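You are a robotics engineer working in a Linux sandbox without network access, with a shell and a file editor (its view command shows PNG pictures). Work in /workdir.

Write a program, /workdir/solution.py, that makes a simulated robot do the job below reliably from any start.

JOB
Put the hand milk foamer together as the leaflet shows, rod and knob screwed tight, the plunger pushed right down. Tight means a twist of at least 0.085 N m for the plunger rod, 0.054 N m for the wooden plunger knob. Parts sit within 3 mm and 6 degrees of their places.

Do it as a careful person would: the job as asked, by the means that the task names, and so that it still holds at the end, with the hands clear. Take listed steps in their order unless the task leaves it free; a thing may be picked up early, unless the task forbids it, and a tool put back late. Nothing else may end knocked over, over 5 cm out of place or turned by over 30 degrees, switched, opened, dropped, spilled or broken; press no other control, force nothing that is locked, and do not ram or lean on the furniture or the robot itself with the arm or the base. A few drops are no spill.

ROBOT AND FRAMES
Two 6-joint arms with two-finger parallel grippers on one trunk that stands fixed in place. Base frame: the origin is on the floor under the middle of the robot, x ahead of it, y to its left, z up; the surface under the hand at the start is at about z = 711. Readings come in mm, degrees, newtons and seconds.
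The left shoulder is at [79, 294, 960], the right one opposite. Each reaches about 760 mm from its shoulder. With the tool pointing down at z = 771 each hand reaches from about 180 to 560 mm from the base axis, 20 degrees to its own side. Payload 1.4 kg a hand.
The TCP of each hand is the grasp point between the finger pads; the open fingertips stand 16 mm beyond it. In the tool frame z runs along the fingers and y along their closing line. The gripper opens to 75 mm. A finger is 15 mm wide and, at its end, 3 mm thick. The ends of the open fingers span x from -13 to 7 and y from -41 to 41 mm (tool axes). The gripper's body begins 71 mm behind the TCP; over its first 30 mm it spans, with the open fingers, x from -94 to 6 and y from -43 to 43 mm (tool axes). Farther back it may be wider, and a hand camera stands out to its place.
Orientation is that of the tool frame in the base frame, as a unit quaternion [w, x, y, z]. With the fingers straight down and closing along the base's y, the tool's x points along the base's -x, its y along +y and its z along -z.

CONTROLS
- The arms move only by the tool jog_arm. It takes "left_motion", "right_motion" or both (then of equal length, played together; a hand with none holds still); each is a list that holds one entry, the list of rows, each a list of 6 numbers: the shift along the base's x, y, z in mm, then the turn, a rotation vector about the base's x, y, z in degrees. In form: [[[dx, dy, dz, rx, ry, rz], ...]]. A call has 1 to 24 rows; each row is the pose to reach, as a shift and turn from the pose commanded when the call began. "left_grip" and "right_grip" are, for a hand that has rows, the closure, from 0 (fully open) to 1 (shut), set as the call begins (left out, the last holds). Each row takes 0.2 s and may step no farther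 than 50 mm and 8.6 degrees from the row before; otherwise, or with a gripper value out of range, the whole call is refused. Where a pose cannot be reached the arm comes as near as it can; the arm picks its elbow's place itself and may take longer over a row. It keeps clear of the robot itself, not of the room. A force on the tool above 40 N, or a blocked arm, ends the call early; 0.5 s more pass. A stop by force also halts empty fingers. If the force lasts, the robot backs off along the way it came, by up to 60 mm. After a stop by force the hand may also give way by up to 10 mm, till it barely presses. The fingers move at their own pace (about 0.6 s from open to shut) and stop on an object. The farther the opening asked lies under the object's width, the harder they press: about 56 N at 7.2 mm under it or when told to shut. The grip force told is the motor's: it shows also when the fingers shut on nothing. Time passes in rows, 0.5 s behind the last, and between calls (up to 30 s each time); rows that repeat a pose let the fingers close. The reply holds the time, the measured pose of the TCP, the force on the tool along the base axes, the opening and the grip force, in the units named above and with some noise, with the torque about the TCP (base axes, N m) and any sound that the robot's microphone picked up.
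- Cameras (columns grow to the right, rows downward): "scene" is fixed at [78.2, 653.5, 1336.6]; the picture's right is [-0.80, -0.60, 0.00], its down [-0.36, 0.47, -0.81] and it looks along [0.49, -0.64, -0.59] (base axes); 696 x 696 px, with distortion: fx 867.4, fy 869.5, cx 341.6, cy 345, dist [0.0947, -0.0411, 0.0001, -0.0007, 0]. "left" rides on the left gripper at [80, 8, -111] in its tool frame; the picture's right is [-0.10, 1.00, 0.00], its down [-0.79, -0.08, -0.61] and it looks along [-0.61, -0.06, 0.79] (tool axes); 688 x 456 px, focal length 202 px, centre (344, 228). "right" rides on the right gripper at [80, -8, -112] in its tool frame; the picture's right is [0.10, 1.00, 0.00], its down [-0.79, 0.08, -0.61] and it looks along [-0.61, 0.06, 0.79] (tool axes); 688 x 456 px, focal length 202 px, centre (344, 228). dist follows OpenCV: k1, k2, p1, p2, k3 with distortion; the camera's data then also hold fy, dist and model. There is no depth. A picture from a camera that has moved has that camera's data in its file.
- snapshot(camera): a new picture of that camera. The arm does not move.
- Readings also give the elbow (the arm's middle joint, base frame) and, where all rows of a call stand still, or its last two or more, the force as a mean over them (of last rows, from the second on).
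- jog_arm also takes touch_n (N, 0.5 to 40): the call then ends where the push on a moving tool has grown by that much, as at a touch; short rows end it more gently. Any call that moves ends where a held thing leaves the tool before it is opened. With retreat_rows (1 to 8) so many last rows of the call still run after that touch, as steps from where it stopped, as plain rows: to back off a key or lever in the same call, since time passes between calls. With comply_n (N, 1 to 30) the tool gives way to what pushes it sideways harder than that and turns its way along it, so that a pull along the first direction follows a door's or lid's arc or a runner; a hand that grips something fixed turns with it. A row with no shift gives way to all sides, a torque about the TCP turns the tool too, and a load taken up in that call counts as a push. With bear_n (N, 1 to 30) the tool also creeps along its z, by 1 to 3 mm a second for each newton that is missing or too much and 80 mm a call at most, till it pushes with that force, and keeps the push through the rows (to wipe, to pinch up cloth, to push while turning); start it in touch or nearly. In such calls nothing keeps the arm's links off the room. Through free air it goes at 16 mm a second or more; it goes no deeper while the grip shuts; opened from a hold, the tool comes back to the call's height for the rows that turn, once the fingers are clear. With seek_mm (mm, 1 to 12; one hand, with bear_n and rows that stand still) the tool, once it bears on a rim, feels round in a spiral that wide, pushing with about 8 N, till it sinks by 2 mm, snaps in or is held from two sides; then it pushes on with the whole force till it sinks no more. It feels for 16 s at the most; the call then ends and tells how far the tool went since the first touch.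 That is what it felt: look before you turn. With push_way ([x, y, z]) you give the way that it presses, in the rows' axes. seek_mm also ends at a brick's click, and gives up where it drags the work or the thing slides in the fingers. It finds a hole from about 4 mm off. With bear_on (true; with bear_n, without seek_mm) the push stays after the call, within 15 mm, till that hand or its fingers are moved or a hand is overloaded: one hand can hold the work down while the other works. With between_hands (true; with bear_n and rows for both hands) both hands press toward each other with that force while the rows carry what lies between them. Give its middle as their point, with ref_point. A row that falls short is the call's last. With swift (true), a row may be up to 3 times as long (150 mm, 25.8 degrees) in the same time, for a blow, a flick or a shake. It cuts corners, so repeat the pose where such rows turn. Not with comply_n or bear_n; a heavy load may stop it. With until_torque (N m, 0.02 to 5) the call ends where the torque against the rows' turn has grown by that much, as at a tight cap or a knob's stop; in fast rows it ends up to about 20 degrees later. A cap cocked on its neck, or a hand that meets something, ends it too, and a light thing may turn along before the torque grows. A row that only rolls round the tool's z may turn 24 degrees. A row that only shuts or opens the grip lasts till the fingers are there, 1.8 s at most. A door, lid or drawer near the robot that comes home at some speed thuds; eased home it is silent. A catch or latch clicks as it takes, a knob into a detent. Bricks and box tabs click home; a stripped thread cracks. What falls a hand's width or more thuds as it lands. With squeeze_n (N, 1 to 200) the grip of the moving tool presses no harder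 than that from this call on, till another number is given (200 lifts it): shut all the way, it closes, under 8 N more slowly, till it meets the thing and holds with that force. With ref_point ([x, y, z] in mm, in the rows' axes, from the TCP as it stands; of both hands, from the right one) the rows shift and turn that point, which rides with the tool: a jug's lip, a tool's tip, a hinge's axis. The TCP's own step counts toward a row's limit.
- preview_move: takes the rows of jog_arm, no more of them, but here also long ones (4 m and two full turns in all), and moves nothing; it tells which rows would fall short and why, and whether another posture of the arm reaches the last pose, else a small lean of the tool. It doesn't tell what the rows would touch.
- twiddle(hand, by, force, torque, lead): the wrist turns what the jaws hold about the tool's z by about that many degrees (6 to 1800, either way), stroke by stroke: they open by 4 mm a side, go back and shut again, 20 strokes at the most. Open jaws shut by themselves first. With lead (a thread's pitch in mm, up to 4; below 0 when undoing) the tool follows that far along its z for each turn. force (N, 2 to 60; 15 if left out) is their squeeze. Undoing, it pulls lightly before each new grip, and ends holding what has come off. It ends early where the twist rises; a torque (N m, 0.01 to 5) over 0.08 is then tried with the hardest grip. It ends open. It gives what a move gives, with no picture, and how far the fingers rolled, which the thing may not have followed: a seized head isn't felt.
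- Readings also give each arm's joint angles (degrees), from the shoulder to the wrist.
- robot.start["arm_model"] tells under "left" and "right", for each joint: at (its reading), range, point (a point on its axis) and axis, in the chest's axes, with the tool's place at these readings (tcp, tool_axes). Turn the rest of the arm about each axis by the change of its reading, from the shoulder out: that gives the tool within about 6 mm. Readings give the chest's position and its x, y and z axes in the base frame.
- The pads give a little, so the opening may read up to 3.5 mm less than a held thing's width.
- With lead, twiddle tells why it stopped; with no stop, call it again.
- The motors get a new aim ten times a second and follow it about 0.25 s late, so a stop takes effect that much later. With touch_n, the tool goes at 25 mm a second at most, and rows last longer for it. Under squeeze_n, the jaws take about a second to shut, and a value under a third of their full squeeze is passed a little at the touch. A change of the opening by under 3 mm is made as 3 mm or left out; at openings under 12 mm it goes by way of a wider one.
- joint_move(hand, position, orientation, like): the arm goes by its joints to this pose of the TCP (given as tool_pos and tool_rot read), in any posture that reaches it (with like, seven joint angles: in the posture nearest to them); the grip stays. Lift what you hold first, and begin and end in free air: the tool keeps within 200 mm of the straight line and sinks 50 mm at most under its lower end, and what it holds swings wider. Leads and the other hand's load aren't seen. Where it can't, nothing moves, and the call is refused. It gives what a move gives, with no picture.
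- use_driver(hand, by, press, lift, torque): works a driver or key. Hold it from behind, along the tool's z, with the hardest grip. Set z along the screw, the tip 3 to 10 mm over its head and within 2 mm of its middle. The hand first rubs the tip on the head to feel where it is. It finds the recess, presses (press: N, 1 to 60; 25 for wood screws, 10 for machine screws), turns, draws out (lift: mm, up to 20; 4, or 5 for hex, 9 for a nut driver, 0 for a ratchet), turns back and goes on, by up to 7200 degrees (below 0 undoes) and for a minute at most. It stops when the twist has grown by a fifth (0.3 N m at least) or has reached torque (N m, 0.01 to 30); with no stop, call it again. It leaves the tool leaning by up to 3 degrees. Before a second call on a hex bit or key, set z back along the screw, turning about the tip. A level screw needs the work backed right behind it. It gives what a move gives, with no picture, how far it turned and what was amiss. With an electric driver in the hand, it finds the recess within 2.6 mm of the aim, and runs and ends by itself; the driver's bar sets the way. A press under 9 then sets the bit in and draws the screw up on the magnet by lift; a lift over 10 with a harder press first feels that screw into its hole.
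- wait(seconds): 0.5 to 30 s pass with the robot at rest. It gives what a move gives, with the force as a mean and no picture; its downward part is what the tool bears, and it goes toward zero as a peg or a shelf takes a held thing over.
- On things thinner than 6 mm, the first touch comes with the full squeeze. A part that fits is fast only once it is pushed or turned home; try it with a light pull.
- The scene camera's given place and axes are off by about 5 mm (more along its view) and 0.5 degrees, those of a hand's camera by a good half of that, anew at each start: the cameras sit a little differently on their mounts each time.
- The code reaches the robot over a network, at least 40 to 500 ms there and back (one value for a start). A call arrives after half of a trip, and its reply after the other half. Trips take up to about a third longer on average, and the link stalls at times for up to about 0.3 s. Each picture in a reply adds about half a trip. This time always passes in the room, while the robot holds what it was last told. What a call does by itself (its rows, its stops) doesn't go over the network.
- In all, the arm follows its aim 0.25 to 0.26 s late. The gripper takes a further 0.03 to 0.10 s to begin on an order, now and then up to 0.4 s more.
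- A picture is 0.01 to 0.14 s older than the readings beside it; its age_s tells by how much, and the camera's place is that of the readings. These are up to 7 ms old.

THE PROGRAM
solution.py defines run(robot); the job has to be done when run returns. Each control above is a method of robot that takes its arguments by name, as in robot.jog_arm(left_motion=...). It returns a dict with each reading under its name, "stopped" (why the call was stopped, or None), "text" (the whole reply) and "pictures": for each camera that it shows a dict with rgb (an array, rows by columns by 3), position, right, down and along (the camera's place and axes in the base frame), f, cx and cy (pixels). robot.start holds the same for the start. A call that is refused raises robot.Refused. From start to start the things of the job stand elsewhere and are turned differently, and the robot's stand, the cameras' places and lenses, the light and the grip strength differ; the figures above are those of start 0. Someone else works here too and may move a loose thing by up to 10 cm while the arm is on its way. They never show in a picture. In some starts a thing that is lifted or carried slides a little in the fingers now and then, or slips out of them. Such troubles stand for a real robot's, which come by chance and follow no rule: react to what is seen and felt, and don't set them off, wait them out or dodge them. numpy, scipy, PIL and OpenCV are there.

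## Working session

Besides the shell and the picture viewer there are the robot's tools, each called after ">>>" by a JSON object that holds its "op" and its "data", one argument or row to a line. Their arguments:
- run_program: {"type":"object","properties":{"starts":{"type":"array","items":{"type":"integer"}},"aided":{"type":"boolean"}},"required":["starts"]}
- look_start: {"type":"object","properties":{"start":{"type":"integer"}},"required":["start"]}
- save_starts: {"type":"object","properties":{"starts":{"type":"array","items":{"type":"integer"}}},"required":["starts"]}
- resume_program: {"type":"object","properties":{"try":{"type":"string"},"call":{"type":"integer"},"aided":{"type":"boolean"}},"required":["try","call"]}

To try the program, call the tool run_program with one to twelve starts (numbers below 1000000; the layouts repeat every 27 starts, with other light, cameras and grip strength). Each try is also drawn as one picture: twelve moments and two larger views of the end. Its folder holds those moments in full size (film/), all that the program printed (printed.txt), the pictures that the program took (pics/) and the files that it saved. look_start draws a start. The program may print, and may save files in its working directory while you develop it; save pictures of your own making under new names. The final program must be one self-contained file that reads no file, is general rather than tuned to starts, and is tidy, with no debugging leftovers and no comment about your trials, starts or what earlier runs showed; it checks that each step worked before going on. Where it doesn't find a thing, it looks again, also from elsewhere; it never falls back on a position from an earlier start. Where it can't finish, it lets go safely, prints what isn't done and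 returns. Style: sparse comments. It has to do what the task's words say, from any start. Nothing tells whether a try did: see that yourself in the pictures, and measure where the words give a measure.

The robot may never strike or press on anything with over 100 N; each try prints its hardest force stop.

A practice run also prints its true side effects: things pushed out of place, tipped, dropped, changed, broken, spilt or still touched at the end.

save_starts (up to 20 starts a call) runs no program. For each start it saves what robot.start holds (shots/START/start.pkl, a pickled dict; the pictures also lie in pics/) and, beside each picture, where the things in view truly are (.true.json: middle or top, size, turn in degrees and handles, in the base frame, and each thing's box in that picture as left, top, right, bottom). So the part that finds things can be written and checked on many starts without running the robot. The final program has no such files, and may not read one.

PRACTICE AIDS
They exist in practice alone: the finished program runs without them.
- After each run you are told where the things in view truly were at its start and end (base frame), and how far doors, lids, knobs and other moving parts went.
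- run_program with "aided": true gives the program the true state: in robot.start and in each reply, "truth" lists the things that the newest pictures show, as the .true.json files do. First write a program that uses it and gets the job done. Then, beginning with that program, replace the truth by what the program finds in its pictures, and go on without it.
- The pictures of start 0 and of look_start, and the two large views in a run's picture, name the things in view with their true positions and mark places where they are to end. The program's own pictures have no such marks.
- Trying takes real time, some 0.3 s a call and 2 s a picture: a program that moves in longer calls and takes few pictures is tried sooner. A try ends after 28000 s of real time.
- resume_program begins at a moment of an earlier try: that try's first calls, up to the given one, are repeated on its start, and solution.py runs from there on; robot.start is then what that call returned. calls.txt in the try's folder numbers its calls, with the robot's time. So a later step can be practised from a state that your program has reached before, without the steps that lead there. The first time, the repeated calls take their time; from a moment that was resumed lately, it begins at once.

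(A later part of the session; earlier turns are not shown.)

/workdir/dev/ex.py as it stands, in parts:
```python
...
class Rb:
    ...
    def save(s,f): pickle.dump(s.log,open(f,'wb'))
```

View /workdir/runs/050_start225/film.png

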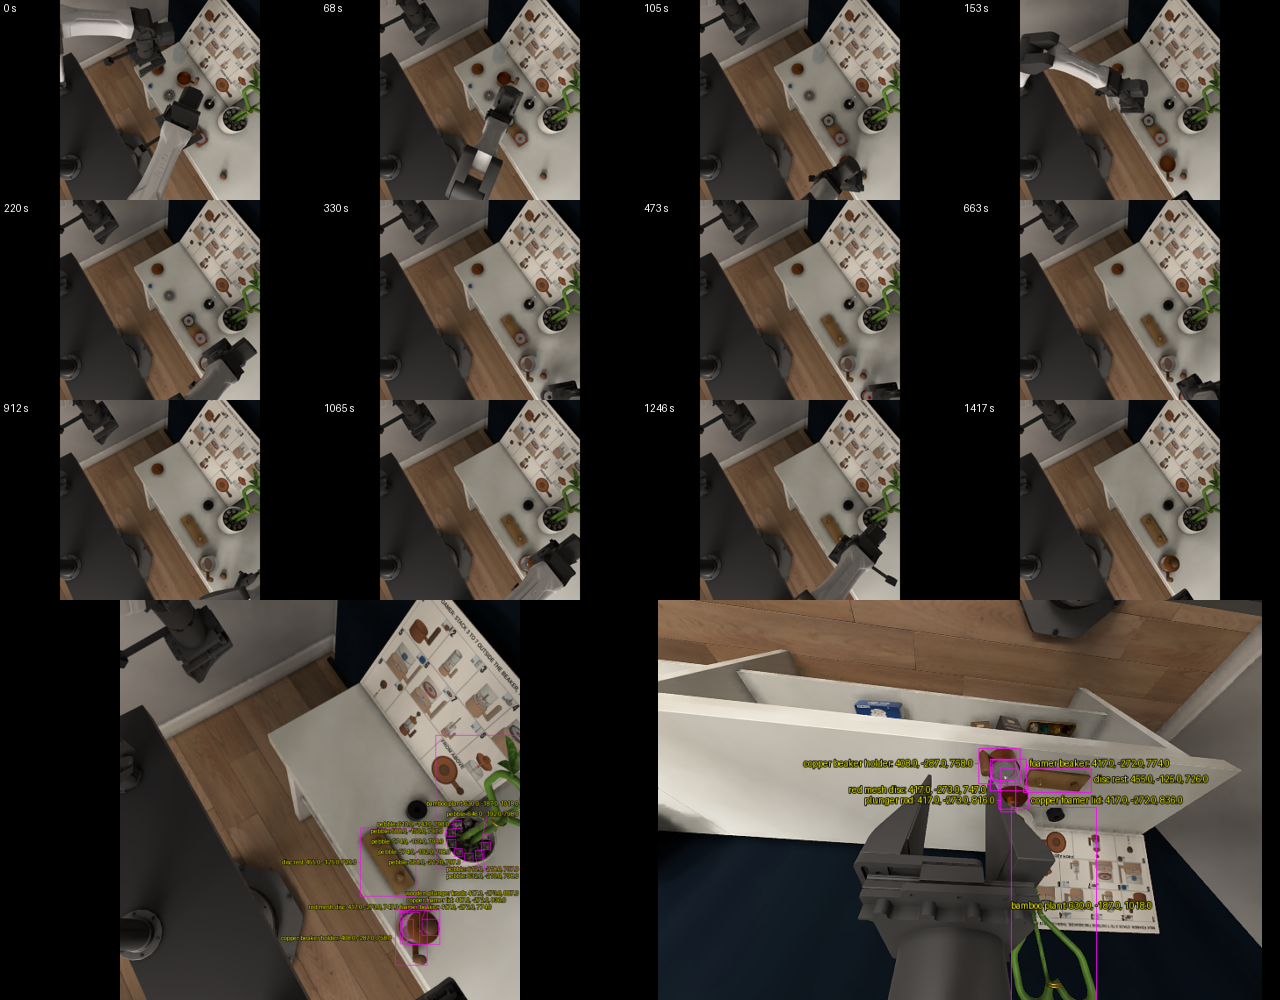

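```bash
cd /workdir && mkdir -p view && python3 - <<'E'
import glob,os
from PIL import Image,ImageDraw
S=range(224,234)
W=Image.new('RGB',(5*380,2*380))
for i,s in enumerate(S):
    f=sorted(glob.glob(f'runs/050_start{s}/film/*.png'))[-1]
    im=Image.open(f).convert('RGB'); print(s,f,im.size,len(glob.glob(f'runs/050_start{s}/pics/*.png')),sorted(glob.glob(f'runs/050_start{s}/pics/*.png'))[-1])
    w,h=im.size
    im=im.crop((int(w*.25),int(h*.12),w,int(h*.95))).resize((380,380),Image.LANCZOS); ImageDraw.Draw(im).text((4,4),str(s),fill='yellow')
    W.paste(im,(i%5*380,i//5*380))
W.save('view/end050.png')
E
```

```text
224 runs/050_start224/film/11_1077s.png (640, 400) 173 runs/050_start224/pics/677_left.png
225 runs/050_start225/film/11_1417s.png (640, 400) 206 runs/050_start225/pics/806_right.png
226 runs/050_start226/film/11_1355s.png (640, 400) 193 runs/050_start226/pics/759_right.png
227 runs/050_start227/film/11_1356s.png (640, 400) 199 runs/050_start227/pics/780_left.png
228 runs/050_start228/film/11_1274s.png (640, 400) 185 runs/050_start228/pics/737_right.png
229 runs/050_start229/film/11_1503s.png (640, 400) 186 runs/050_start229/pics/739_right.png
230 runs/050_start230/film/11_1194s.png (640, 400) 179 runs/050_start230/pics/737_right.png
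231 runs/050_start231/film/11_1266s.png (640, 400) 175 runs/050_start231/pics/706_right.png
232 runs/050_start232/film/11_1175s.png (640, 400) 174 runs/050_start232/pics/716_left.png
233 runs/050_start233/film/11_1104s.png (640, 400) 175 runs/050_start233/pics/692_right.png
```

View /workdir/view/end050.png

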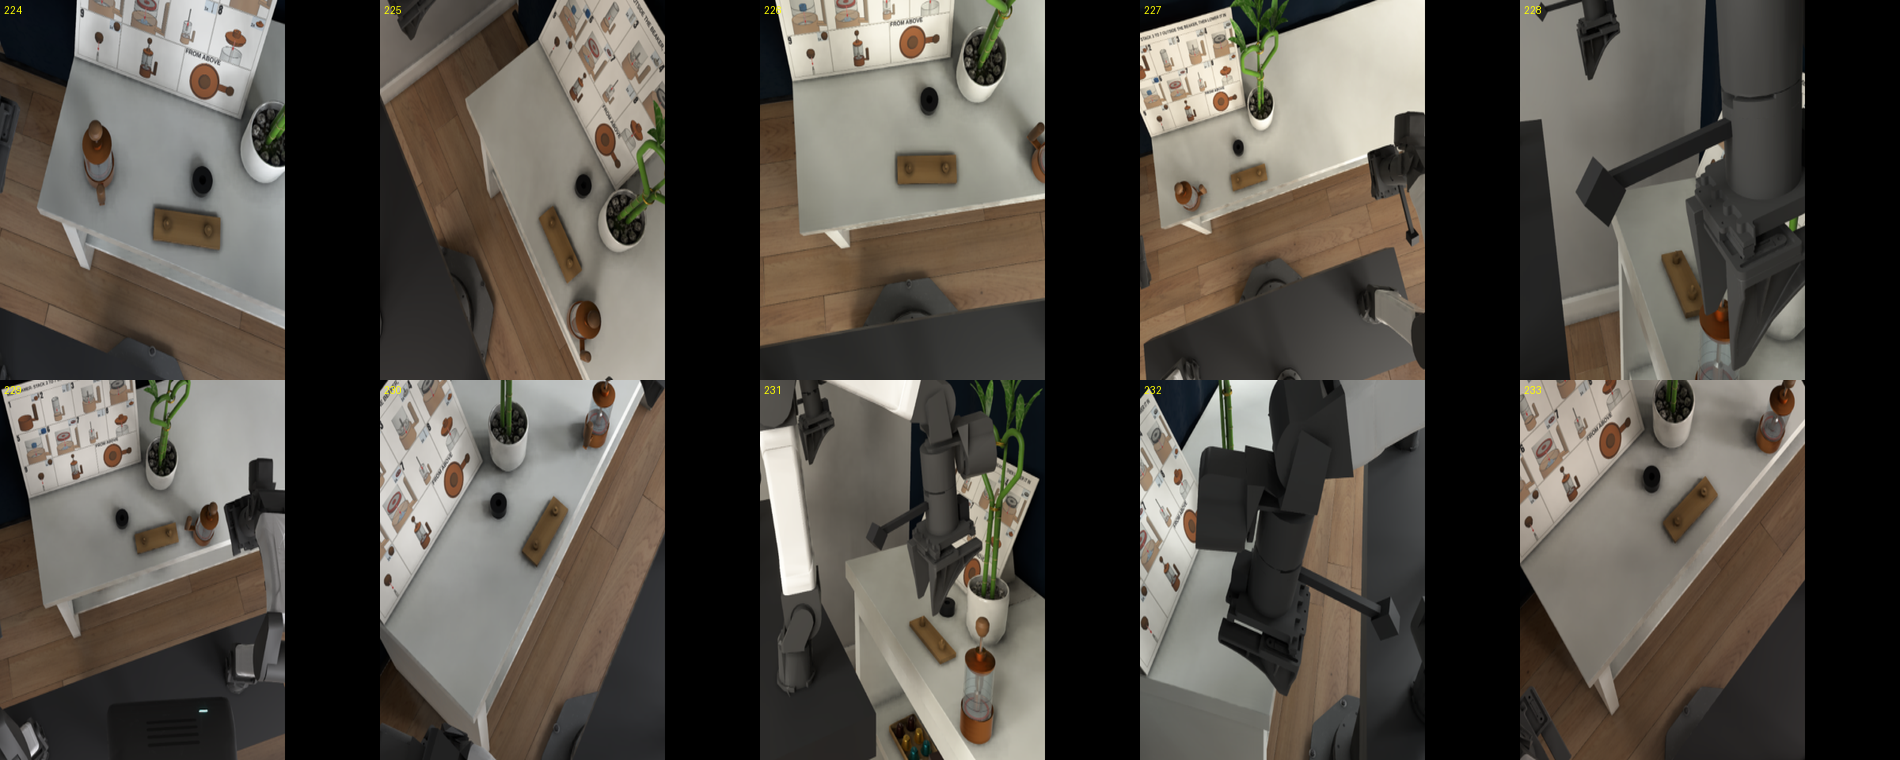

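```bash
cd /workdir
cat dev/xa.py; cat dev/build.py; cat src/c_arm.py
```

```text
def exp(robot, j=None, first=0):
    j = j or Job(robot)
    for i, (label, step, *args) in list(enumerate(j.steps()))[first:]:
        j.step = i; cp(j, f'{i} {label}')
        trouble = j.attempt(step, *args)
        if trouble: break
    cp(j, 'end'); left = j.attempt(j.leave)
    print(f'FAILED {label}: {trouble}' if trouble else 'ALL DONE', left or '')
def run(robot): harness(robot, exp, quiet=True)
"""build.py [exp file | final]: solution.py = src/*.py (+ dev harness + experiment)"""
import glob,sys,ast
src=''.join(open(f).read() for f in sorted(glob.glob('/workdir/src/*.py')))
open('/workdir/dev/sol.py','w').write(src)
if len(sys.argv)>1:
    out=src.rstrip()+'\n' if sys.argv[1]=='final' else src+''.join(open(f).read() for f in ['/workdir/dev/harness.py','/workdir/dev/trace.py']+sys.argv[1:])
    ast.parse(out); open('/workdir/solution.py','w').write(out)


# ---------------------------------------------------------------- the arms

LINKS = np.array([[20, 0, 0], [0, 0, 264], [245, 0, 60], [74, 0, 0], [0, 0, 0], [166.3, 0, -44]], float)
FLANGE = np.array([[0, 0, 1], [0, 1, 0], [-1, 0, 0]], float)
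LOWEST = np.array([-140, -80, 30, -85, 5, -116])
HIGHEST = np.array([165, 114, 170, 85, 175, 116])
FRICTION = np.array([0.23, 0.9, 0.32, 0.18, 0.3, 0.25])
COARSENESS = np.array([0.8, 0.1, 0.8, 0.1, 0.1, 0.04])
STIFFNESS = np.array([80, 80, 80, 10, 10, 10]) * RAD
OFFSET_DOUBT = np.array([0.5, 0.5, 0.5, 3.5, 2.5, 2.5])
SAG = np.array([0, 0.04, 0.02, 0.4, 0.7, 0])
PLAY = np.array([0.1, 0, 0, 0.04, 0.05, 0])
PLAY_DOUBT = np.array([0.05, 0, 0, 0.04, 0.04, 0])
BORNE = np.triu(np.ones((6, 5)), -1) * [1.2, 0.9, 0.4, 0.35, 0.6] * 9.81e-3
DAMPING = 0.01
STRAIGHT = 13.8
FULL_WIDTH = 75.0
WANDER = np.array([0.05, 0.04, 0.04, 0.07, 0.06, 0.1, 0.35, 0.35, 0.35])


class Arm:
    """One arm: its nominal kinematics, the errors on top of them as learnt from pictures, and plain moves."""

    def __init__(self, robot, belief, side):
        self.robot, self.belief, self.side = robot, belief, side
        self.sign = s = 1 if side == 'left' else -1
        self.shoulder = np.round(robot.start['chest position']) + [60, 300 * s, 0]
        self.axes = np.array([[0, 0, -s], [0, 1, 0], [0, 1, 0], [0, 1, 0], [0, 0, s], [-s, 0, 0]], float)
        along = unit(np.array([-0.609, -0.0597 * s, 0.7909]))
        right = unit(np.array([-0.0975 * s, 0.9952, 0]))
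        right = unit(right - along * (right @ along))
        self.told_mount = frame([80, 7.8 * s, -110.9], np.c_[right, np.cross(along, right), along])
        self.mount = self.told_mount
        self.joint_slot = belief.add(np.c_[OFFSET_DOUBT, [0.12] * 6, [0.12] * 6, 0.3 * SAG, PLAY_DOUBT].ravel())
        self.base_slot = belief.add([30, 30, 30, 0.2, 0.2, 0.4, 1.5, 1.5, 1.5])
        self.tool_slot = belief.add([0.8, 0.4, 1.0, 0.2, 0.2, 0.2])
        belief.x[self.joint_slot] = np.c_[np.zeros((6, 3)), SAG, PLAY].ravel()
        belief.x[self.base_slot][3:6] = 0.2 * s, -0.45, 0
        belief.x[self.tool_slot][3:] = 0.07, -0.19, 0
        self.wander_slot = belief.add(WANDER)
        self.q, self.lag, self.width, self.torque = None, 0.0, FULL_WIDTH, np.zeros(3)
        self.lead = np.array([-FRICTION, FRICTION])
        self.read(robot.start)
        self.aim = self.nominal(self.q)
        belief.update(self.jacobian(self.aim[:3, 3])[:3], np.eye(3) / 5 ** 2, np.zeros(3))

    def chain(self, q):
        p, R, points, axes = self.shoulder, np.eye(3), [], []
        for axis, link, angle in zip(self.axes, LINKS, q - [0, 0, 90, 0, 90, 0]):
            points.append(p)
            axes.append(R @ axis)
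            R = R @ rot(axis * angle)
            p = p + R @ link
        return frame(p, R @ FLANGE), np.array(points), np.array(axes)

    def nominal(self, q):
        return self.chain(q)[0]

    def joints(self, T):
        """The readings for a nominal pose, or None."""
        R, s = T[:3, :3], self.sign
        wrist = T[:3, 3] - R @ [44, 0, 166.3] - self.shoulder
        az = np.arctan2(wrist[1], wrist[0]) / RAD
        Q = rot([0, 0, -az]) @ R
        pitch = (np.arctan2(-Q[2, 2], Q[0, 2]) / RAD + 90) % 360 - 90
        yaw = np.arcsin(np.clip(Q[1, 2], -1, 1)) / RAD
        M = (rot([0, pitch, 0]) @ rot([0, 0, yaw])).T @ Q
        out = np.hypot(wrist[0], wrist[1]) - 20 - 74 * np.cos(pitch * RAD)
        up = wrist[2] + 74 * np.sin(pitch * RAD)
        upper, fore, span = 264.0, np.hypot(245, 60), np.hypot(out, up)
        if not upper - fore < span < upper + fore:
            return None
        q2 = 90 - (np.arctan2(up, out) + np.arccos((upper ** 2 + span ** 2 - fore ** 2) / (2 * upper * span))) / RAD
        q3 = 180 + (np.arctan2(60, 245) - np.arccos((upper ** 2 + fore ** 2 - span ** 2) / (2 * upper * fore))) / RAD
        return np.array([-s * az, q2, q3, pitch - q2 - q3 + 90, 90 + s * yaw, -s * np.arctan2(M[2, 1], M[1, 1]) / RAD])

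    def error_terms(self, q):
        """What each joint's error depends on: its angle, load and play, and a seeming shift of the whole arm."""
        T, points, axes = self.chain(q)
        centres = np.vstack([(points[1:4] + points[2:5]) / 2, points[4] + np.outer([30, 90], T[:3, 2])])
        lever = BORNE @ centres - BORNE.sum(1)[:, None] * points
        load = lever[:, 0] * axes[:, 1] - lever[:, 1] * axes[:, 0]
        terms = np.c_[np.ones(6), np.sin(q * RAD), np.cos(q * RAD), load, np.r_[self.lag, np.tanh(load[1:] / 0.03)]]
        J = np.c_[np.cross(axes, T[:3, 3] - points) / 1000, axes]
        return terms, J @ np.linalg.inv(J.T @ J + DAMPING ** 2 * np.eye(6))[:, :3] / 1000 / RAD

    def bend(self, q):
        """The part of the joints' errors that grows as the elbow straightens; it follows the posture only slowly."""
        return self.error_terms(q)[1] @ self.belief.x[self.base_slot][:3]

    def true_chain(self, q):
        x, (terms, give) = self.belief.x, self.error_terms(q)
        wander, base, tool = x[self.wander_slot], x[self.base_slot], x[self.tool_slot]
        q = q + np.sum(terms * x[self.joint_slot].reshape(terms.shape), 1) + wander[:6] + give @ base[:3]
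        T, points, axes = self.chain(q)
        B = shifted(turned(np.eye(4), rot(base[3:6]), self.shoulder), base[6:] + wander[6:])
        return B @ T @ frame(tool[:3], rot(tool[3:])), carry(B, points), axes @ B[:3, :3].T

    def pose(self, q=None):
        return self.true_chain(self.q if q is None else q)[0]

    def camera(self):
        return self.pose() @ self.mount

    def jacobian(self, at):
        (T, points, axes), (terms, give) = self.true_chain(self.q), self.error_terms(self.q)
        each = np.c_[RAD * np.cross(axes, at - points), axes].T
        J = np.zeros((6, len(self.belief.x)))
        J[:, self.joint_slot] = (each[:, :, None] * terms).reshape(6, -1)
        J[:, self.base_slot] = np.c_[each @ give, twist_map(np.eye(3), self.shoulder, at)[:, 3:], np.eye(6, 3)]
        J[:, self.tool_slot] = twist_map(T[:3, :3], T[:3, 3], at)
        J[:, self.wander_slot] = np.c_[each, np.eye(6, 3)]
        return J

    def solve(self, T, within=0.05):
        """The readings at which the tool truly has the pose T, or None."""
        guess = T @ inverse(self.pose()) @ self.nominal(self.q)
        if self.joints(guess) is None:
            guess = shifted(guess, 45 * unit(self.shoulder - T[:3, 3]))
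        for _ in range(10):
            q = self.joints(guess)
            if q is None or np.any((q < LOWEST - 10) | (q > HIGHEST + 10)):
                return None
            error = inverse(self.pose(q)) @ T
            if norm(error[:3, 3]) + 3 * norm(rotvec(error[:3, :3])) < within:
                sound = np.all((q > LOWEST) & (q < HIGHEST)) and abs(self.bend(q)[2]) < 0.55 * (q[2] - STRAIGHT)
                return q if sound else None
            guess = guess @ error
        return None

    def moved_to(self, q):
        if self.q is not None:
            change = np.abs(q - self.q)
            keep = np.exp(-np.r_[change[:6] / 25 + change.sum() / 300, [change.sum() / 150] * 3] - 0.002)
            self.belief.fade(self.wander_slot, keep, WANDER * np.sqrt(1 - keep ** 2))
            self.lag = float(np.clip(self.lag - (q - self.q)[0] / PLAY[0], -1, 1))
            self.belief.fade(self.wander_slot, 1.0, np.eye(9)[0] * min(0.06, 0.015 + 0.02 * change.sum()))
        self.q = q

    def read(self, reply):
        s = self.side
        q = np.delete(reply[s + '_joint angles'], 2)
        T, points, axes = self.chain(q)
        J = RAD * np.cross(axes, T[:3, 3] - points)
        self.moved_to(q + J @ np.linalg.solve(J.T @ J + 3 * np.eye(3), reply[s + '_tool_pos'] - T[:3, 3]))
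        self.width = reply[s + '_gripper_width']
        self.torque = np.array(reply[s + '_torque'])

    def picture(self):
        picture = Picture(self.robot.snapshot(camera=self.side)['pictures'][self.side])
        picture.mask_hand(self.mount, self.width)
        return picture

    def send(self, aims, width=None, **options):
        """Commands a list of joint aims, one a row, in as many calls as it takes. False if that is cut short."""
        if width is not None:
            options[self.side + '_grip'] = float(np.clip(1 - width / FULL_WIDTH, 0, 1))
        poses, last = [], self.aim
        for q in aims:
            T = self.nominal(q)
            shift, turn = T[:3, 3] - last[:3, 3], rotvec(T[:3, :3] @ last[:3, :3].T)
            count = int(max(norm(shift) / 45, norm(turn) / 8.2) / (3 if options.get('swift') else 1)) + 1
            poses += [frame(last[:3, 3] + shift * k / count, rot(turn * k / count) @ last[:3, :3])
                      for k in range(1, count + 1)]
            last = T
        while poses:
            size = 24
            while any(norm(rotvec(T[:3, :3] @ self.aim[:3, :3].T)) > 170 for T in poses[:size]):
                size -= 1
            part, poses = poses[:size], poses[size:]
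            rows = [[*map(float, T[:3, 3] - self.aim[:3, 3]), *map(float, rotvec(T[:3, :3] @ self.aim[:3, :3].T))]
                    for T in part]
            reply = self.robot.jog_arm(**{self.side + '_motion': [rows]}, **options)
            self.read(reply)
            self.aim = part[-1]
            if reply['stopped'] or 'out of reach' in reply['text']:
                self.aim = self.nominal(self.q)
                return False
        return True

    def leading(self, way):
        """How far each joint's aim has to lie ahead for it to move that way (-1 to 1) against its friction."""
        return self.lead.mean(0) + way * (self.lead[1] - self.lead[0]) / 2

    def pressing(self, q, force):
        """How far the aims have to lie from the posture q for the tool to press straight down with that force."""
        if not force:
            return 0.0
        T, points, axes = self.true_chain(q)
        return -force * np.cross(axes, T[:3, 3] - points)[:, 2] / 1000 / STIFFNESS

    def follow(self, waypoints, step=30.0, turn=6.0, press=0.0, rest=True, **options):
        """Moves through joint waypoints and comes to rest."""
        path = [self.q]
        for q in waypoints:
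            a, b = self.nominal(path[-1]), self.nominal(q)
            count = int(max(norm(b[:3, 3] - a[:3, 3]) / step, np.abs(q - path[-1]).max() / turn,
                            np.abs(self.bend(q) - self.bend(path[-1])).max() / 0.5)) + 1
            path += list(np.linspace(path[-1], q, count + 1)[1:])
        aims, way = [], np.zeros(6)
        for a, b in zip(path, path[1:]):
            way = np.clip(way + 25 * (b - a), -1, 1)
            aims.append(b + self.leading(way) + self.pressing(b, press))
        eased = aims[-1] + self.leading(0.3 * way) - self.leading(way)
        return self.send(aims + ([aims[-1]] * 3 + [eased] if rest else []), **options)

    def lean(self, before, after):
        """Changes the force with which the tool presses down, where it stands."""
        forces = np.linspace(before, after, 2 + int(abs(after - before) / 4))[1:]
        self.send([self.q + self.leading(0) + self.pressing(self.q, f) for f in forces])

    def nudge(self, change, learn):
        """Moves the joints by a little, and learns their friction from where they stop."""
        start, way = self.q, np.sign(change) * (np.abs(change) > 0.02)
        aims = [start + change * t + self.leading(way * (1 if t else 0.8)) for t in (0, 0.4, 0.8, 1, 1, 1)]
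        if self.send(aims + [start + change + self.leading(0.3 * way)]) and learn:
            for j in np.flatnonzero(way):
                self.lead[int(way[j] > 0), j] += 0.35 * np.clip((start + change - self.q)[j], -0.3, 0.3)

    def inch(self, at, shift, turn=(0, 0, 0), learn=True):
        """Shifts a point by a few millimetres, with the joints that do so most finely."""
        weight = np.array([1, 1, 0.5, 0.2, 0.2, 0])
        A, wanted = self.rates(at) * weight[:, None], np.r_[shift, turn] * weight
        change = np.linalg.solve(A.T @ A + np.diag(COARSENESS ** 2), A.T @ wanted)
        change[[0, 2]] *= np.abs(change[[0, 2]]) > 0.2
        free, fixed = [1, 3, 4, 5], A[:, [0, 2]] @ change[[0, 2]]
        A = A[:, free]
        change[free] = np.linalg.solve(A.T @ A + np.diag(COARSENESS[free] ** 2), A.T @ (wanted - fixed))
        self.nudge(change, learn)

    def rates(self, at):
        """The shift of a point and the turn for one degree of each joint, as columns."""
        _, points, axes = self.true_chain(self.q)
        return np.c_[RAD * np.cross(axes, at - points), axes].T

    def line(self, T, start=None, step=10.0):
        """Joint waypoints along the straight line to the true pose T, or None. It may begin just out of reach."""
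        A = self.pose() if start is None else start
        shift, turn = T[:3, 3] - A[:3, 3], rotvec(T[:3, :3] @ A[:3, :3].T)
        count = int(max(norm(shift) / step, norm(turn) / 8)) + 1
        path = [self.solve(frame(A[:3, 3] + shift * k / count, rot(turn * k / count) @ A[:3, :3]))
                for k in range(1, count + 1)]
        while len(path) > max(1, count - 2) and path[0] is None:
            del path[0]
        return None if any(q is None for q in path) else path

    def slide(self, T, step=10.0):
        path = self.line(T, step=max(step, 4))
        if path is None:
            raise Trouble(f'the {self.side} arm cannot reach')
        self.follow(path, step + 0.5)

    def grip(self, width, **options):
        self.send([self.joints(self.aim)], width, **options)
```

```bash
cd /workdir && python3 dev/build.py dev/xa.py
```

```text
(no output)
```

>>> {"op": "run_program", "data": {
  "starts": [123,161,196,199,203,204,215,216,219],
  "aided": true
}}

```text
start 123: the program ran to its end; ended at 1202 s after 692 calls; force stops 0; side effects: none; picture: runs/051_start123/film.png
truly, at the start (base frame, mm): copper beaker holder middle [540.0, 30.0, 758.0], turned 81.0 degrees; foamer beaker middle [569.0, 203.0, 768.0], turned -88.0 degrees; plunger foot plate middle [434.0, 83.0, 729.0], turned -28.0 degrees; black mesh disc middle [459.0, -95.0, 735.0], turned -87.0 degrees; blue spacer middle [509.0, 185.0, 716.0], turned -141.0 degrees; red mesh disc middle [464.0, -187.0, 735.0], turned -87.0 degrees; copper foamer lid middle [424.0, 256.0, 724.0], turned -140.0 degrees; plunger rod middle [565.0, -62.0, 783.0], turned -90.0 degrees; wooden plunger knob middle [436.0, -291.0, 723.0], turned 68.0 degrees; disc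 rest middle [462.0, -141.0, 726.0], turned -87.0 degrees; pebble middle [588.0, -150.0, 797.0], turned -4.0 degrees; bamboo plant middle [630.0, -187.0, 1018.0], turned -80.0 degrees; pebble middle [588.0, -210.0, 797.0], turned -70.0 degrees; pebble middle [610.0, -143.0, 798.0], turned -12.0 degrees; rod stand middle [565.0, -62.0, 722.0], turned -90.0 degrees; pebble middle [610.0, -218.0, 797.0], turned -75.0 degrees
truly, at the end (base frame, mm): copper beaker holder middle [433.0, -373.0, 758.0], turned 46.0 degrees; foamer beaker middle [422.0, -385.0, 774.0], turned -154.0 degrees; black mesh disc middle [421.0, -385.0, 732.0], turned 2.0 degrees; red mesh disc middle [421.0, -384.0, 747.0], turned -14.0 degrees; copper foamer lid middle [421.0, -385.0, 836.0], turned 150.0 degrees; plunger rod middle [422.0, -384.0, 816.0], turned -53.0 degrees; wooden plunger knob middle [422.0, -384.0, 887.0], turned 128.0 degrees; disc rest middle [461.0, -140.0, 726.0], turned -86.0 degrees; bamboo plant middle [630.0, -187.0, 1018.0], turned -80.0 degrees; pebble middle [588.0, -150.0, 797.0], turned -4.0 degrees; pebble middle [632.0, -210.0, 798.0], turned -47.0 degrees; pebble middle [610.0, -143.0, 798.0], turned -12.0 degrees; pebble middle [646.0, -192.0, 798.0], turned 54.0 degrees; pebble middle [632.0, -150.0, 798.0], turned -73.0 degrees; pebble middle [646.0, -169.0, 797.0], turned 15.0 degrees
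ALL DONE
real 1825 sim 1201.9 calls 692

start 161: the program ran to its end; ended at 1579 s after 810 calls; force stops 0; side effects: none; picture: runs/051_start161/film.png
truly, at the start (base frame, mm): copper beaker holder middle [633.0, 48.0, 758.0], turned -65.0 degrees; foamer beaker middle [576.0, 207.0, 768.0], turned -121.0 degrees; plunger foot plate middle [488.0, 117.0, 729.0], turned -111.0 degrees; black mesh disc middle [486.0, -31.0, 735.0], turned -90.0 degrees; blue spacer middle [537.0, 35.0, 716.0], turned 59.0 degrees; red mesh disc middle [486.0, -123.0, 735.0], turned -90.0 degrees; copper foamer lid middle [486.0, 251.0, 724.0], turned -2.0 degrees; plunger rod middle [613.0, -61.0, 783.0], turned -89.0 degrees; wooden plunger knob middle [496.0, -188.0, 723.0], turned -88.0 degrees; disc rest middle [486.0, -77.0, 726.0], turned -90.0 degrees; rod stand middle [613.0, -61.0, 722.0], turned -89.0 degrees; pebble middle [638.0, -210.0, 797.0], turned -70.0 degrees
truly, at the end (base frame, mm): copper beaker holder middle [459.0, -337.0, 758.0], turned -136.0 degrees; foamer beaker middle [472.0, -324.0, 774.0], turned 169.0 degrees; red mesh disc middle [472.0, -323.0, 747.0], turned -12.0 degrees; copper foamer lid middle [472.0, -324.0, 836.0], turned -37.0 degrees; plunger rod middle [472.0, -323.0, 816.0], turned 13.0 degrees; wooden plunger knob middle [472.0, -323.0, 887.0], turned -52.0 degrees; pebble middle [624.0, -192.0, 798.0], turned 42.0 degrees; pebble middle [638.0, -210.0, 797.0], turned -70.0 degrees; pebble middle [624.0, -168.0, 798.0], turned -61.0 degrees; pebble middle [660.0, -217.0, 797.0], turned -75.0 degrees; disc rest middle [485.0, -77.0, 726.0], turned -90.0 degrees; bamboo plant middle [680.0,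 -187.0, 1018.0], turned -80.0 degrees; pebble middle [638.0, -150.0, 797.0], turned -4.0 degrees
ALL DONE
real 2238 sim 1578.7 calls 810

start 196: the program ran to its end; ended at 1696 s after 785 calls; force stops 0; side effects: none; picture: runs/051_start196/film.png
truly, at the start (base frame, mm): copper beaker holder middle [617.0, 137.0, 758.0], turned -4.0 degrees; foamer beaker middle [582.0, 250.0, 768.0], turned -125.0 degrees; plunger foot plate middle [481.0, 191.0, 729.0], turned 85.0 degrees; black mesh disc middle [479.0, 84.0, 735.0], turned -87.0 degrees; blue spacer middle [559.0, 64.0, 716.0], turned 146.0 degrees; red mesh disc middle [484.0, -8.0, 735.0], turned -87.0 degrees; copper foamer lid middle [478.0, 325.0, 724.0], turned 115.0 degrees; plunger rod middle [661.0, 56.0, 783.0], turned -102.0 degrees; wooden plunger knob middle [509.0, -135.0, 723.0], turned -80.0 degrees; disc rest middle [481.0, 38.0, 726.0], turned -87.0 degrees; rod stand middle [661.0, 56.0, 722.0], turned -102.0 degrees
truly, at the end (base frame, mm): copper beaker holder middle [477.0, -233.0, 758.0], turned -47.0 degrees; foamer beaker middle [465.0, -219.0, 774.0], turned -163.0 degrees; red mesh disc middle [465.0, -219.0, 747.0], turned 46.0 degrees; copper foamer lid middle [465.0, -219.0, 836.0], turned 59.0 degrees; plunger rod middle [466.0, -218.0, 816.0], turned -43.0 degrees; wooden plunger knob middle [466.0, -218.0, 887.0], turned 45.0 degrees
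ALL DONE
real 2374 sim 1695.5 calls 785

start 199: the program ran to its end; ended at 1333 s after 737 calls; force stops 0; side effects: none; picture: runs/051_start199/film.png
truly, at the start (base frame, mm): copper beaker holder middle [533.0, 55.0, 758.0], turned 88.0 degrees; foamer beaker middle [539.0, 181.0, 768.0], turned 62.0 degrees; plunger foot plate middle [405.0, 88.0, 729.0], turned -90.0 degrees; black mesh disc middle [410.0, 15.0, 735.0], turned -96.0 degrees; blue spacer middle [385.0, 143.0, 716.0], turned 59.0 degrees; red mesh disc middle [401.0, -77.0, 735.0], turned -96.0 degrees; copper foamer lid middle [430.0, 219.0, 724.0], turned 28.0 degrees; plunger rod middle [531.0, -51.0, 783.0], turned -73.0 degrees; wooden plunger knob middle [421.0, -179.0, 723.0], turned 63.0 degrees; disc rest middle [406.0, -31.0, 726.0], turned -96.0 degrees; pebble middle [524.0, -192.0, 798.0], turned 42.0 degrees; bamboo plant middle [580.0, -187.0, 1018.0], turned -80.0 degrees; pebble middle [538.0, -210.0, 797.0], turned -70.0 degrees; pebble middle [560.0, -143.0, 798.0], turned -12.0 degrees; pebble middle [560.0, -218.0, 797.0], turned -75.0 degrees; pebble middle [582.0, -150.0, 798.0], turned -73.0 degrees
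truly, at the end (base frame, mm): copper beaker holder middle [393.0, -336.0, 758.0], turned 36.0 degrees; foamer beaker middle [378.0, -346.0, 774.0], turned 42.0 degrees; black mesh disc middle [378.0, -347.0, 732.0], turned -47.0 degrees; red mesh disc middle [377.0, -346.0, 747.0], turned -63.0 degrees; copper foamer lid middle [378.0, -346.0, 836.0], turned -75.0 degrees; plunger rod middle [377.0, -347.0, 816.0], turned 4.0 degrees; wooden plunger knob middle [377.0, -347.0, 887.0], turned 123.0 degrees; pebble middle [524.0, -192.0, 798.0], turned 42.0 degrees; pebble middle [538.0, -210.0, 797.0], turned -70.0 degrees; pebble middle [560.0, -218.0, 797.0], turned -75.0 degrees; pebble middle [524.0, -169.0, 798.0], turned -61.0 degrees; bamboo plant middle [580.0, -187.0, 1018.0], turned -80.0 degrees; pebble middle [582.0, -210.0, 798.0], turned -47.0 degrees; pebble middle [538.0, -150.0, 797.0], turned -4.0 degrees; pebble middle [560.0, -143.0, 798.0], turned -12.0 degrees; pebble middle [596.0, -169.0, 797.0], turned 15.0 degrees
ALL DONE
real 1944 sim 1332.6 calls 737

start 203: the program ran to its end; ended at 1411 s after 728 calls; force stops 0; side effects: none; picture: runs/051_start203/film.png
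truly, at the start (base frame, mm): copper beaker holder middle [563.0, -23.0, 758.0], turned -176.0 degrees; foamer beaker middle [445.0, 202.0, 768.0], turned 57.0 degrees; plunger foot plate middle [441.0, 41.0, 729.0], turned 85.0 degrees; black mesh disc middle [426.0, -94.0, 735.0], turned -92.0 degrees; blue spacer middle [558.0, 200.0, 716.0], turned -3.0 degrees; red mesh disc middle [423.0, -186.0, 735.0], turned -92.0 degrees; copper foamer lid middle [558.0, 101.0, 724.0], turned 174.0 degrees; plunger rod middle [561.0, -109.0, 783.0], turned -87.0 degrees; wooden plunger knob middle [478.0, -310.0, 723.0], turned 108.0 degrees; disc rest middle [424.0, -140.0, 726.0], turned -92.0 degrees; rod stand middle [561.0, -109.0, 722.0], turned -87.0 degrees; pebble middle [610.0, -193.0, 798.0], turned -12.0 degrees; bamboo plant middle [630.0, -237.0, 1018.0], turned -80.0 degrees; pebble middle [632.0, -200.0, 798.0], turned -73.0 degrees; pebble middle [610.0, -268.0, 797.0], turned -75.0 degrees; pebble middle [646.0, -219.0, 797.0], turned 15.0 degrees
truly, at the end (base frame, mm): copper beaker holder middle [431.0, -402.0, 758.0], turned 92.0 degrees; foamer beaker middle [431.0, -419.0, 773.0], turned -41.0 degrees; black mesh disc middle [430.0, -419.0, 732.0], turned -44.0 degrees; red mesh disc middle [431.0, -418.0, 747.0], turned -49.0 degrees; copper foamer lid middle [431.0, -419.0, 836.0], turned 110.0 degrees; plunger rod middle [431.0, -419.0, 816.0], turned 54.0 degrees; wooden plunger knob middle [431.0, -419.0, 887.0], turned 165.0 degrees; pebble middle [574.0, -242.0, 798.0], turned 42.0 degrees; pebble middle [588.0, -260.0, 797.0], turned -70.0 degrees; pebble middle [574.0, -219.0, 798.0], turned -61.0 degrees; disc rest middle [424.0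, -140.0, 726.0], turned -93.0 degrees; pebble middle [610.0, -268.0, 797.0], turned -75.0 degrees; bamboo plant middle [630.0, -237.0, 1018.0], turned -80.0 degrees; pebble middle [588.0, -200.0, 797.0], turned -4.0 degrees; pebble middle [632.0, -260.0, 798.0], turned -47.0 degrees; pebble middle [610.0, -193.0, 798.0], turned -12.0 degrees
ALL DONE
real 1985 sim 1411.1 calls 728

start 204: the program ran to its end; ended at 1441 s after 756 calls; force stops 0; side effects: none; picture: runs/051_start204/film.png
truly, at the start (base frame, mm): copper beaker holder middle [540.0, 30.0, 758.0], turned 81.0 degrees; foamer beaker middle [569.0, 203.0, 768.0], turned -88.0 degrees; plunger foot plate middle [434.0, 83.0, 729.0], turned -28.0 degrees; black mesh disc middle [459.0, -95.0, 735.0], turned -87.0 degrees; blue spacer middle [509.0, 185.0, 716.0], turned -141.0 degrees; red mesh disc middle [464.0, -187.0, 735.0], turned -87.0 degrees; copper foamer lid middle [424.0, 256.0, 724.0], turned -140.0 degrees; plunger rod middle [565.0, -62.0, 783.0], turned -90.0 degrees; wooden plunger knob middle [436.0, -291.0, 723.0], turned 68.0 degrees; rod stand middle [565.0, -62.0, 722.0], turned -90.0 degrees; disc rest middle [462.0, -141.0, 726.0], turned -87.0 degrees; leaflet middle [754.0, 88.0, 844.0], turned -90.0 degrees; pebble middle [588.0, -150.0, 797.0], turned -4.0 degrees; pebble middle [610.0, -143.0, 798.0], turned -12.0 degrees; pebble middle [574.0, -169.0, 798.0], turned -61.0 degrees; pebble middle [588.0, -210.0, 797.0], turned -70.0 degrees
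truly, at the end (base frame, mm): copper beaker holder middle [432.0, -387.0, 758.0], turned 44.0 degrees; foamer beaker middle [419.0, -399.0, 774.0], turned -136.0 degrees; red mesh disc middle [418.0, -399.0, 747.0], turned -136.0 degrees; copper foamer lid middle [418.0, -399.0, 836.0], turned 147.0 degrees; plunger rod middle [418.0, -400.0, 816.0], turned -99.0 degrees; wooden plunger knob middle [418.0, -400.0, 887.0], turned 48.0 degrees; pebble middle [574.0, -192.0, 798.0], turned 42.0 degrees; pebble middle [588.0, -210.0, 797.0], turned -70.0 degrees; disc rest middle [461.0, -140.0, 726.0], turned -87.0 degrees; pebble middle [574.0, -169.0, 798.0], turned -61.0 degrees; pebble middle [610.0, -218.0, 797.0], turned -75.0 degrees; bamboo plant middle [630.0, -187.0, 1018.0], turned -80.0 degrees; pebble middle [588.0, -150.0, 797.0], turned -4.0 degrees; pebble middle [632.0, -210.0, 798.0], turned -47.0 degrees; pebble middle [610.0, -143.0, 798.0], turned -12.0 degrees; pebble middle [646.0, -192.0, 798.0], turned 54.0 degrees
ALL DONE
real 2168 sim 1440.4 calls 756

start 215: the program ran to its end; ended at 1497 s after 815 calls; force stops 0; side effects: none; picture: runs/051_start215/film.png
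truly, at the start (base frame, mm): copper beaker holder middle [633.0, 48.0, 758.0], turned -65.0 degrees; foamer beaker middle [576.0, 207.0, 768.0], turned -121.0 degrees; plunger foot plate middle [488.0, 117.0, 729.0], turned -111.0 degrees; black mesh disc middle [486.0, -31.0, 735.0], turned -90.0 degrees; blue spacer middle [537.0, 34.0, 716.0], turned 59.0 degrees; red mesh disc middle [486.0, -123.0, 735.0], turned -90.0 degrees; copper foamer lid middle [486.0, 251.0, 724.0], turned -2.0 degrees; plunger rod middle [613.0, -61.0, 783.0], turned -89.0 degrees; wooden plunger knob middle [496.0, -188.0, 723.0], turned -88.0 degrees; disc rest middle [486.0, -77.0, 726.0], turned -90.0 degrees; pebble middle [624.0, -169.0, 798.0], turned -61.0 degrees; pebble middle [624.0, -192.0, 798.0], turned 42.0 degrees; pebble middle [638.0, -150.0, 797.0], turned -4.0 degrees; pebble middle [638.0, -210.0, 797.0], turned -70.0 degrees; bamboo plant middle [680.0, -187.0, 1018.0], turned -80.0 degrees; pebble middle [660.0, -143.0, 798.0], turned -12.0 degrees
truly, at the end (base frame, mm): copper beaker holder middle [459.0, -347.0, 758.0], turned -108.0 degrees; foamer beaker middle [466.0, -330.0, 773.0], turned -178.0 degrees; black mesh disc middle [466.0, -329.0, 732.0], turned 173.0 degrees; red mesh disc middle [466.0, -330.0, 747.0], turned -71.0 degrees; copper foamer lid middle [466.0, -330.0, 836.0], turned -49.0 degrees; plunger rod middle [466.0, -329.0, 816.0], turned -44.0 degrees; wooden plunger knob middle [466.0, -329.0, 887.0], turned -95.0 degrees; pebble middle [624.0, -192.0, 798.0], turned 42.0 degrees; pebble middle [638.0, -211.0, 797.0], turned -69.0 degrees; pebble middle [624.0, -169.0, 798.0], turned -61.0 degrees; disc rest middle [482.0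, -76.0, 726.0], turned -87.0 degrees; pebble middle [660.0, -218.0, 797.0], turned -75.0 degrees; bamboo plant middle [680.0, -187.0, 1018.0], turned -80.0 degrees; pebble middle [638.0, -150.0, 797.0], turned -4.0 degrees
ALL DONE
real 2198 sim 1496.8 calls 815

start 216: the program ran to its end; ended at 1260 s after 610 calls; force stops 0; side effects: none; picture: runs/051_start216/film.png
truly, at the start (base frame, mm): copper beaker holder middle [563.0, 164.0, 758.0], turned -8.0 degrees; foamer beaker middle [513.0, 299.0, 768.0], turned 4.0 degrees; plunger foot plate middle [420.0, 278.0, 729.0], turned 51.0 degrees; black mesh disc middle [422.0, 25.0, 735.0], turned -89.0 degrees; blue spacer middle [409.0, 109.0, 716.0], turned -12.0 degrees; red mesh disc middle [423.0, -67.0, 735.0], turned -89.0 degrees; copper foamer lid middle [520.0, 59.0, 724.0], turned -79.0 degrees; plunger rod middle [565.0, -12.0, 783.0], turned -90.0 degrees; wooden plunger knob middle [467.0, -151.0, 723.0], turned -9.0 degrees; disc rest middle [423.0, -21.0, 726.0], turned -89.0 degrees; rod stand middle [565.0, -12.0, 722.0], turned -90.0 degrees; leaflet middle [754.0, 138.0, 844.0], turned -90.0 degrees; pebble middle [588.0, -160.0, 797.0], turned -70.0 degrees; pebble middle [574.0, -142.0, 798.0], turned 42.0 degrees
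truly, at the end (base frame, mm): copper beaker holder middle [472.0, 168.0, 758.0], turned -54.0 degrees; foamer beaker middle [461.0, 182.0, 774.0], turned -22.0 degrees; red mesh disc middle [460.0, 182.0, 747.0], turned 142.0 degrees; copper foamer lid middle [461.0, 182.0, 836.0], turned -80.0 degrees; plunger rod middle [460.0, 182.0, 816.0], turned 69.0 degrees; wooden plunger knob middle [460.0, 182.0, 887.0], turned 122.0 degrees; bamboo plant middle [630.0, -137.0, 1018.0], turned -80.0 degrees
ALL DONE
real 1937 sim 1259.3 calls 610

start 219: the program ran to its end; ended at 1060 s after 645 calls; force stops 0; side effects: none; picture: runs/051_start219/film.png
truly, at the start (base frame, mm): copper beaker holder middle [519.0, 170.0, 758.0], turned 2.0 degrees; foamer beaker middle [549.0, 261.0, 768.0], turned -101.0 degrees; plunger foot plate middle [416.0, 205.0, 729.0], turned 17.0 degrees; black mesh disc middle [430.0, 84.0, 735.0], turned -91.0 degrees; blue spacer middle [518.0, 339.0, 716.0], turned -106.0 degrees; red mesh disc middle [429.0, -8.0, 735.0], turned -91.0 degrees; copper foamer lid middle [453.0, 300.0, 724.0], turned -82.0 degrees; plunger rod middle [553.0, 60.0, 783.0], turned -56.0 degrees; wooden plunger knob middle [440.0, -135.0, 723.0], turned -33.0 degrees; disc rest middle [429.0, 38.0, 726.0], turned -91.0 degrees; pebble middle [574.0, -69.0, 798.0], turned -61.0 degrees; pebble middle [574.0, -92.0, 798.0], turned 42.0 degrees; pebble middle [588.0, -50.0, 797.0], turned -4.0 degrees; pebble middle [588.0, -110.0, 797.0], turned -70.0 degrees; bamboo plant middle [630.0, -87.0, 1018.0], turned -80.0 degrees; rod stand middle [553.0, 60.0, 722.0], turned -56.0 degrees
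truly, at the end (base frame, mm): copper beaker holder middle [517.0, 171.0, 758.0], turned 1.0 degrees; foamer beaker middle [499.0, 170.0, 773.0], turned -121.0 degrees; black mesh disc middle [498.0, 169.0, 732.0], turned -117.0 degrees; red mesh disc middle [499.0, 169.0, 747.0], turned 6.0 degrees; copper foamer lid middle [498.0, 170.0, 836.0], turned -103.0 degrees; plunger rod middle [499.0, 169.0, 816.0], turned -35.0 degrees; wooden plunger knob middle [499.0, 170.0, 887.0], turned -9.0 degrees; pebble middle [588.0, -110.0, 797.0], turned -70.0 degrees; pebble middle [574.0, -92.0, 798.0], turned 42.0 degrees; pebble middle [610.0, -118.0, 797.0], turned -75.0 degrees; disc rest middle [429.0, 38.0, 726.0], turned -91.0 degrees; pebble middle [574.0, -69.0, 798.0], turned -61.0 degrees
ALL DONE
real 1647 sim 1059.6 calls 645
```

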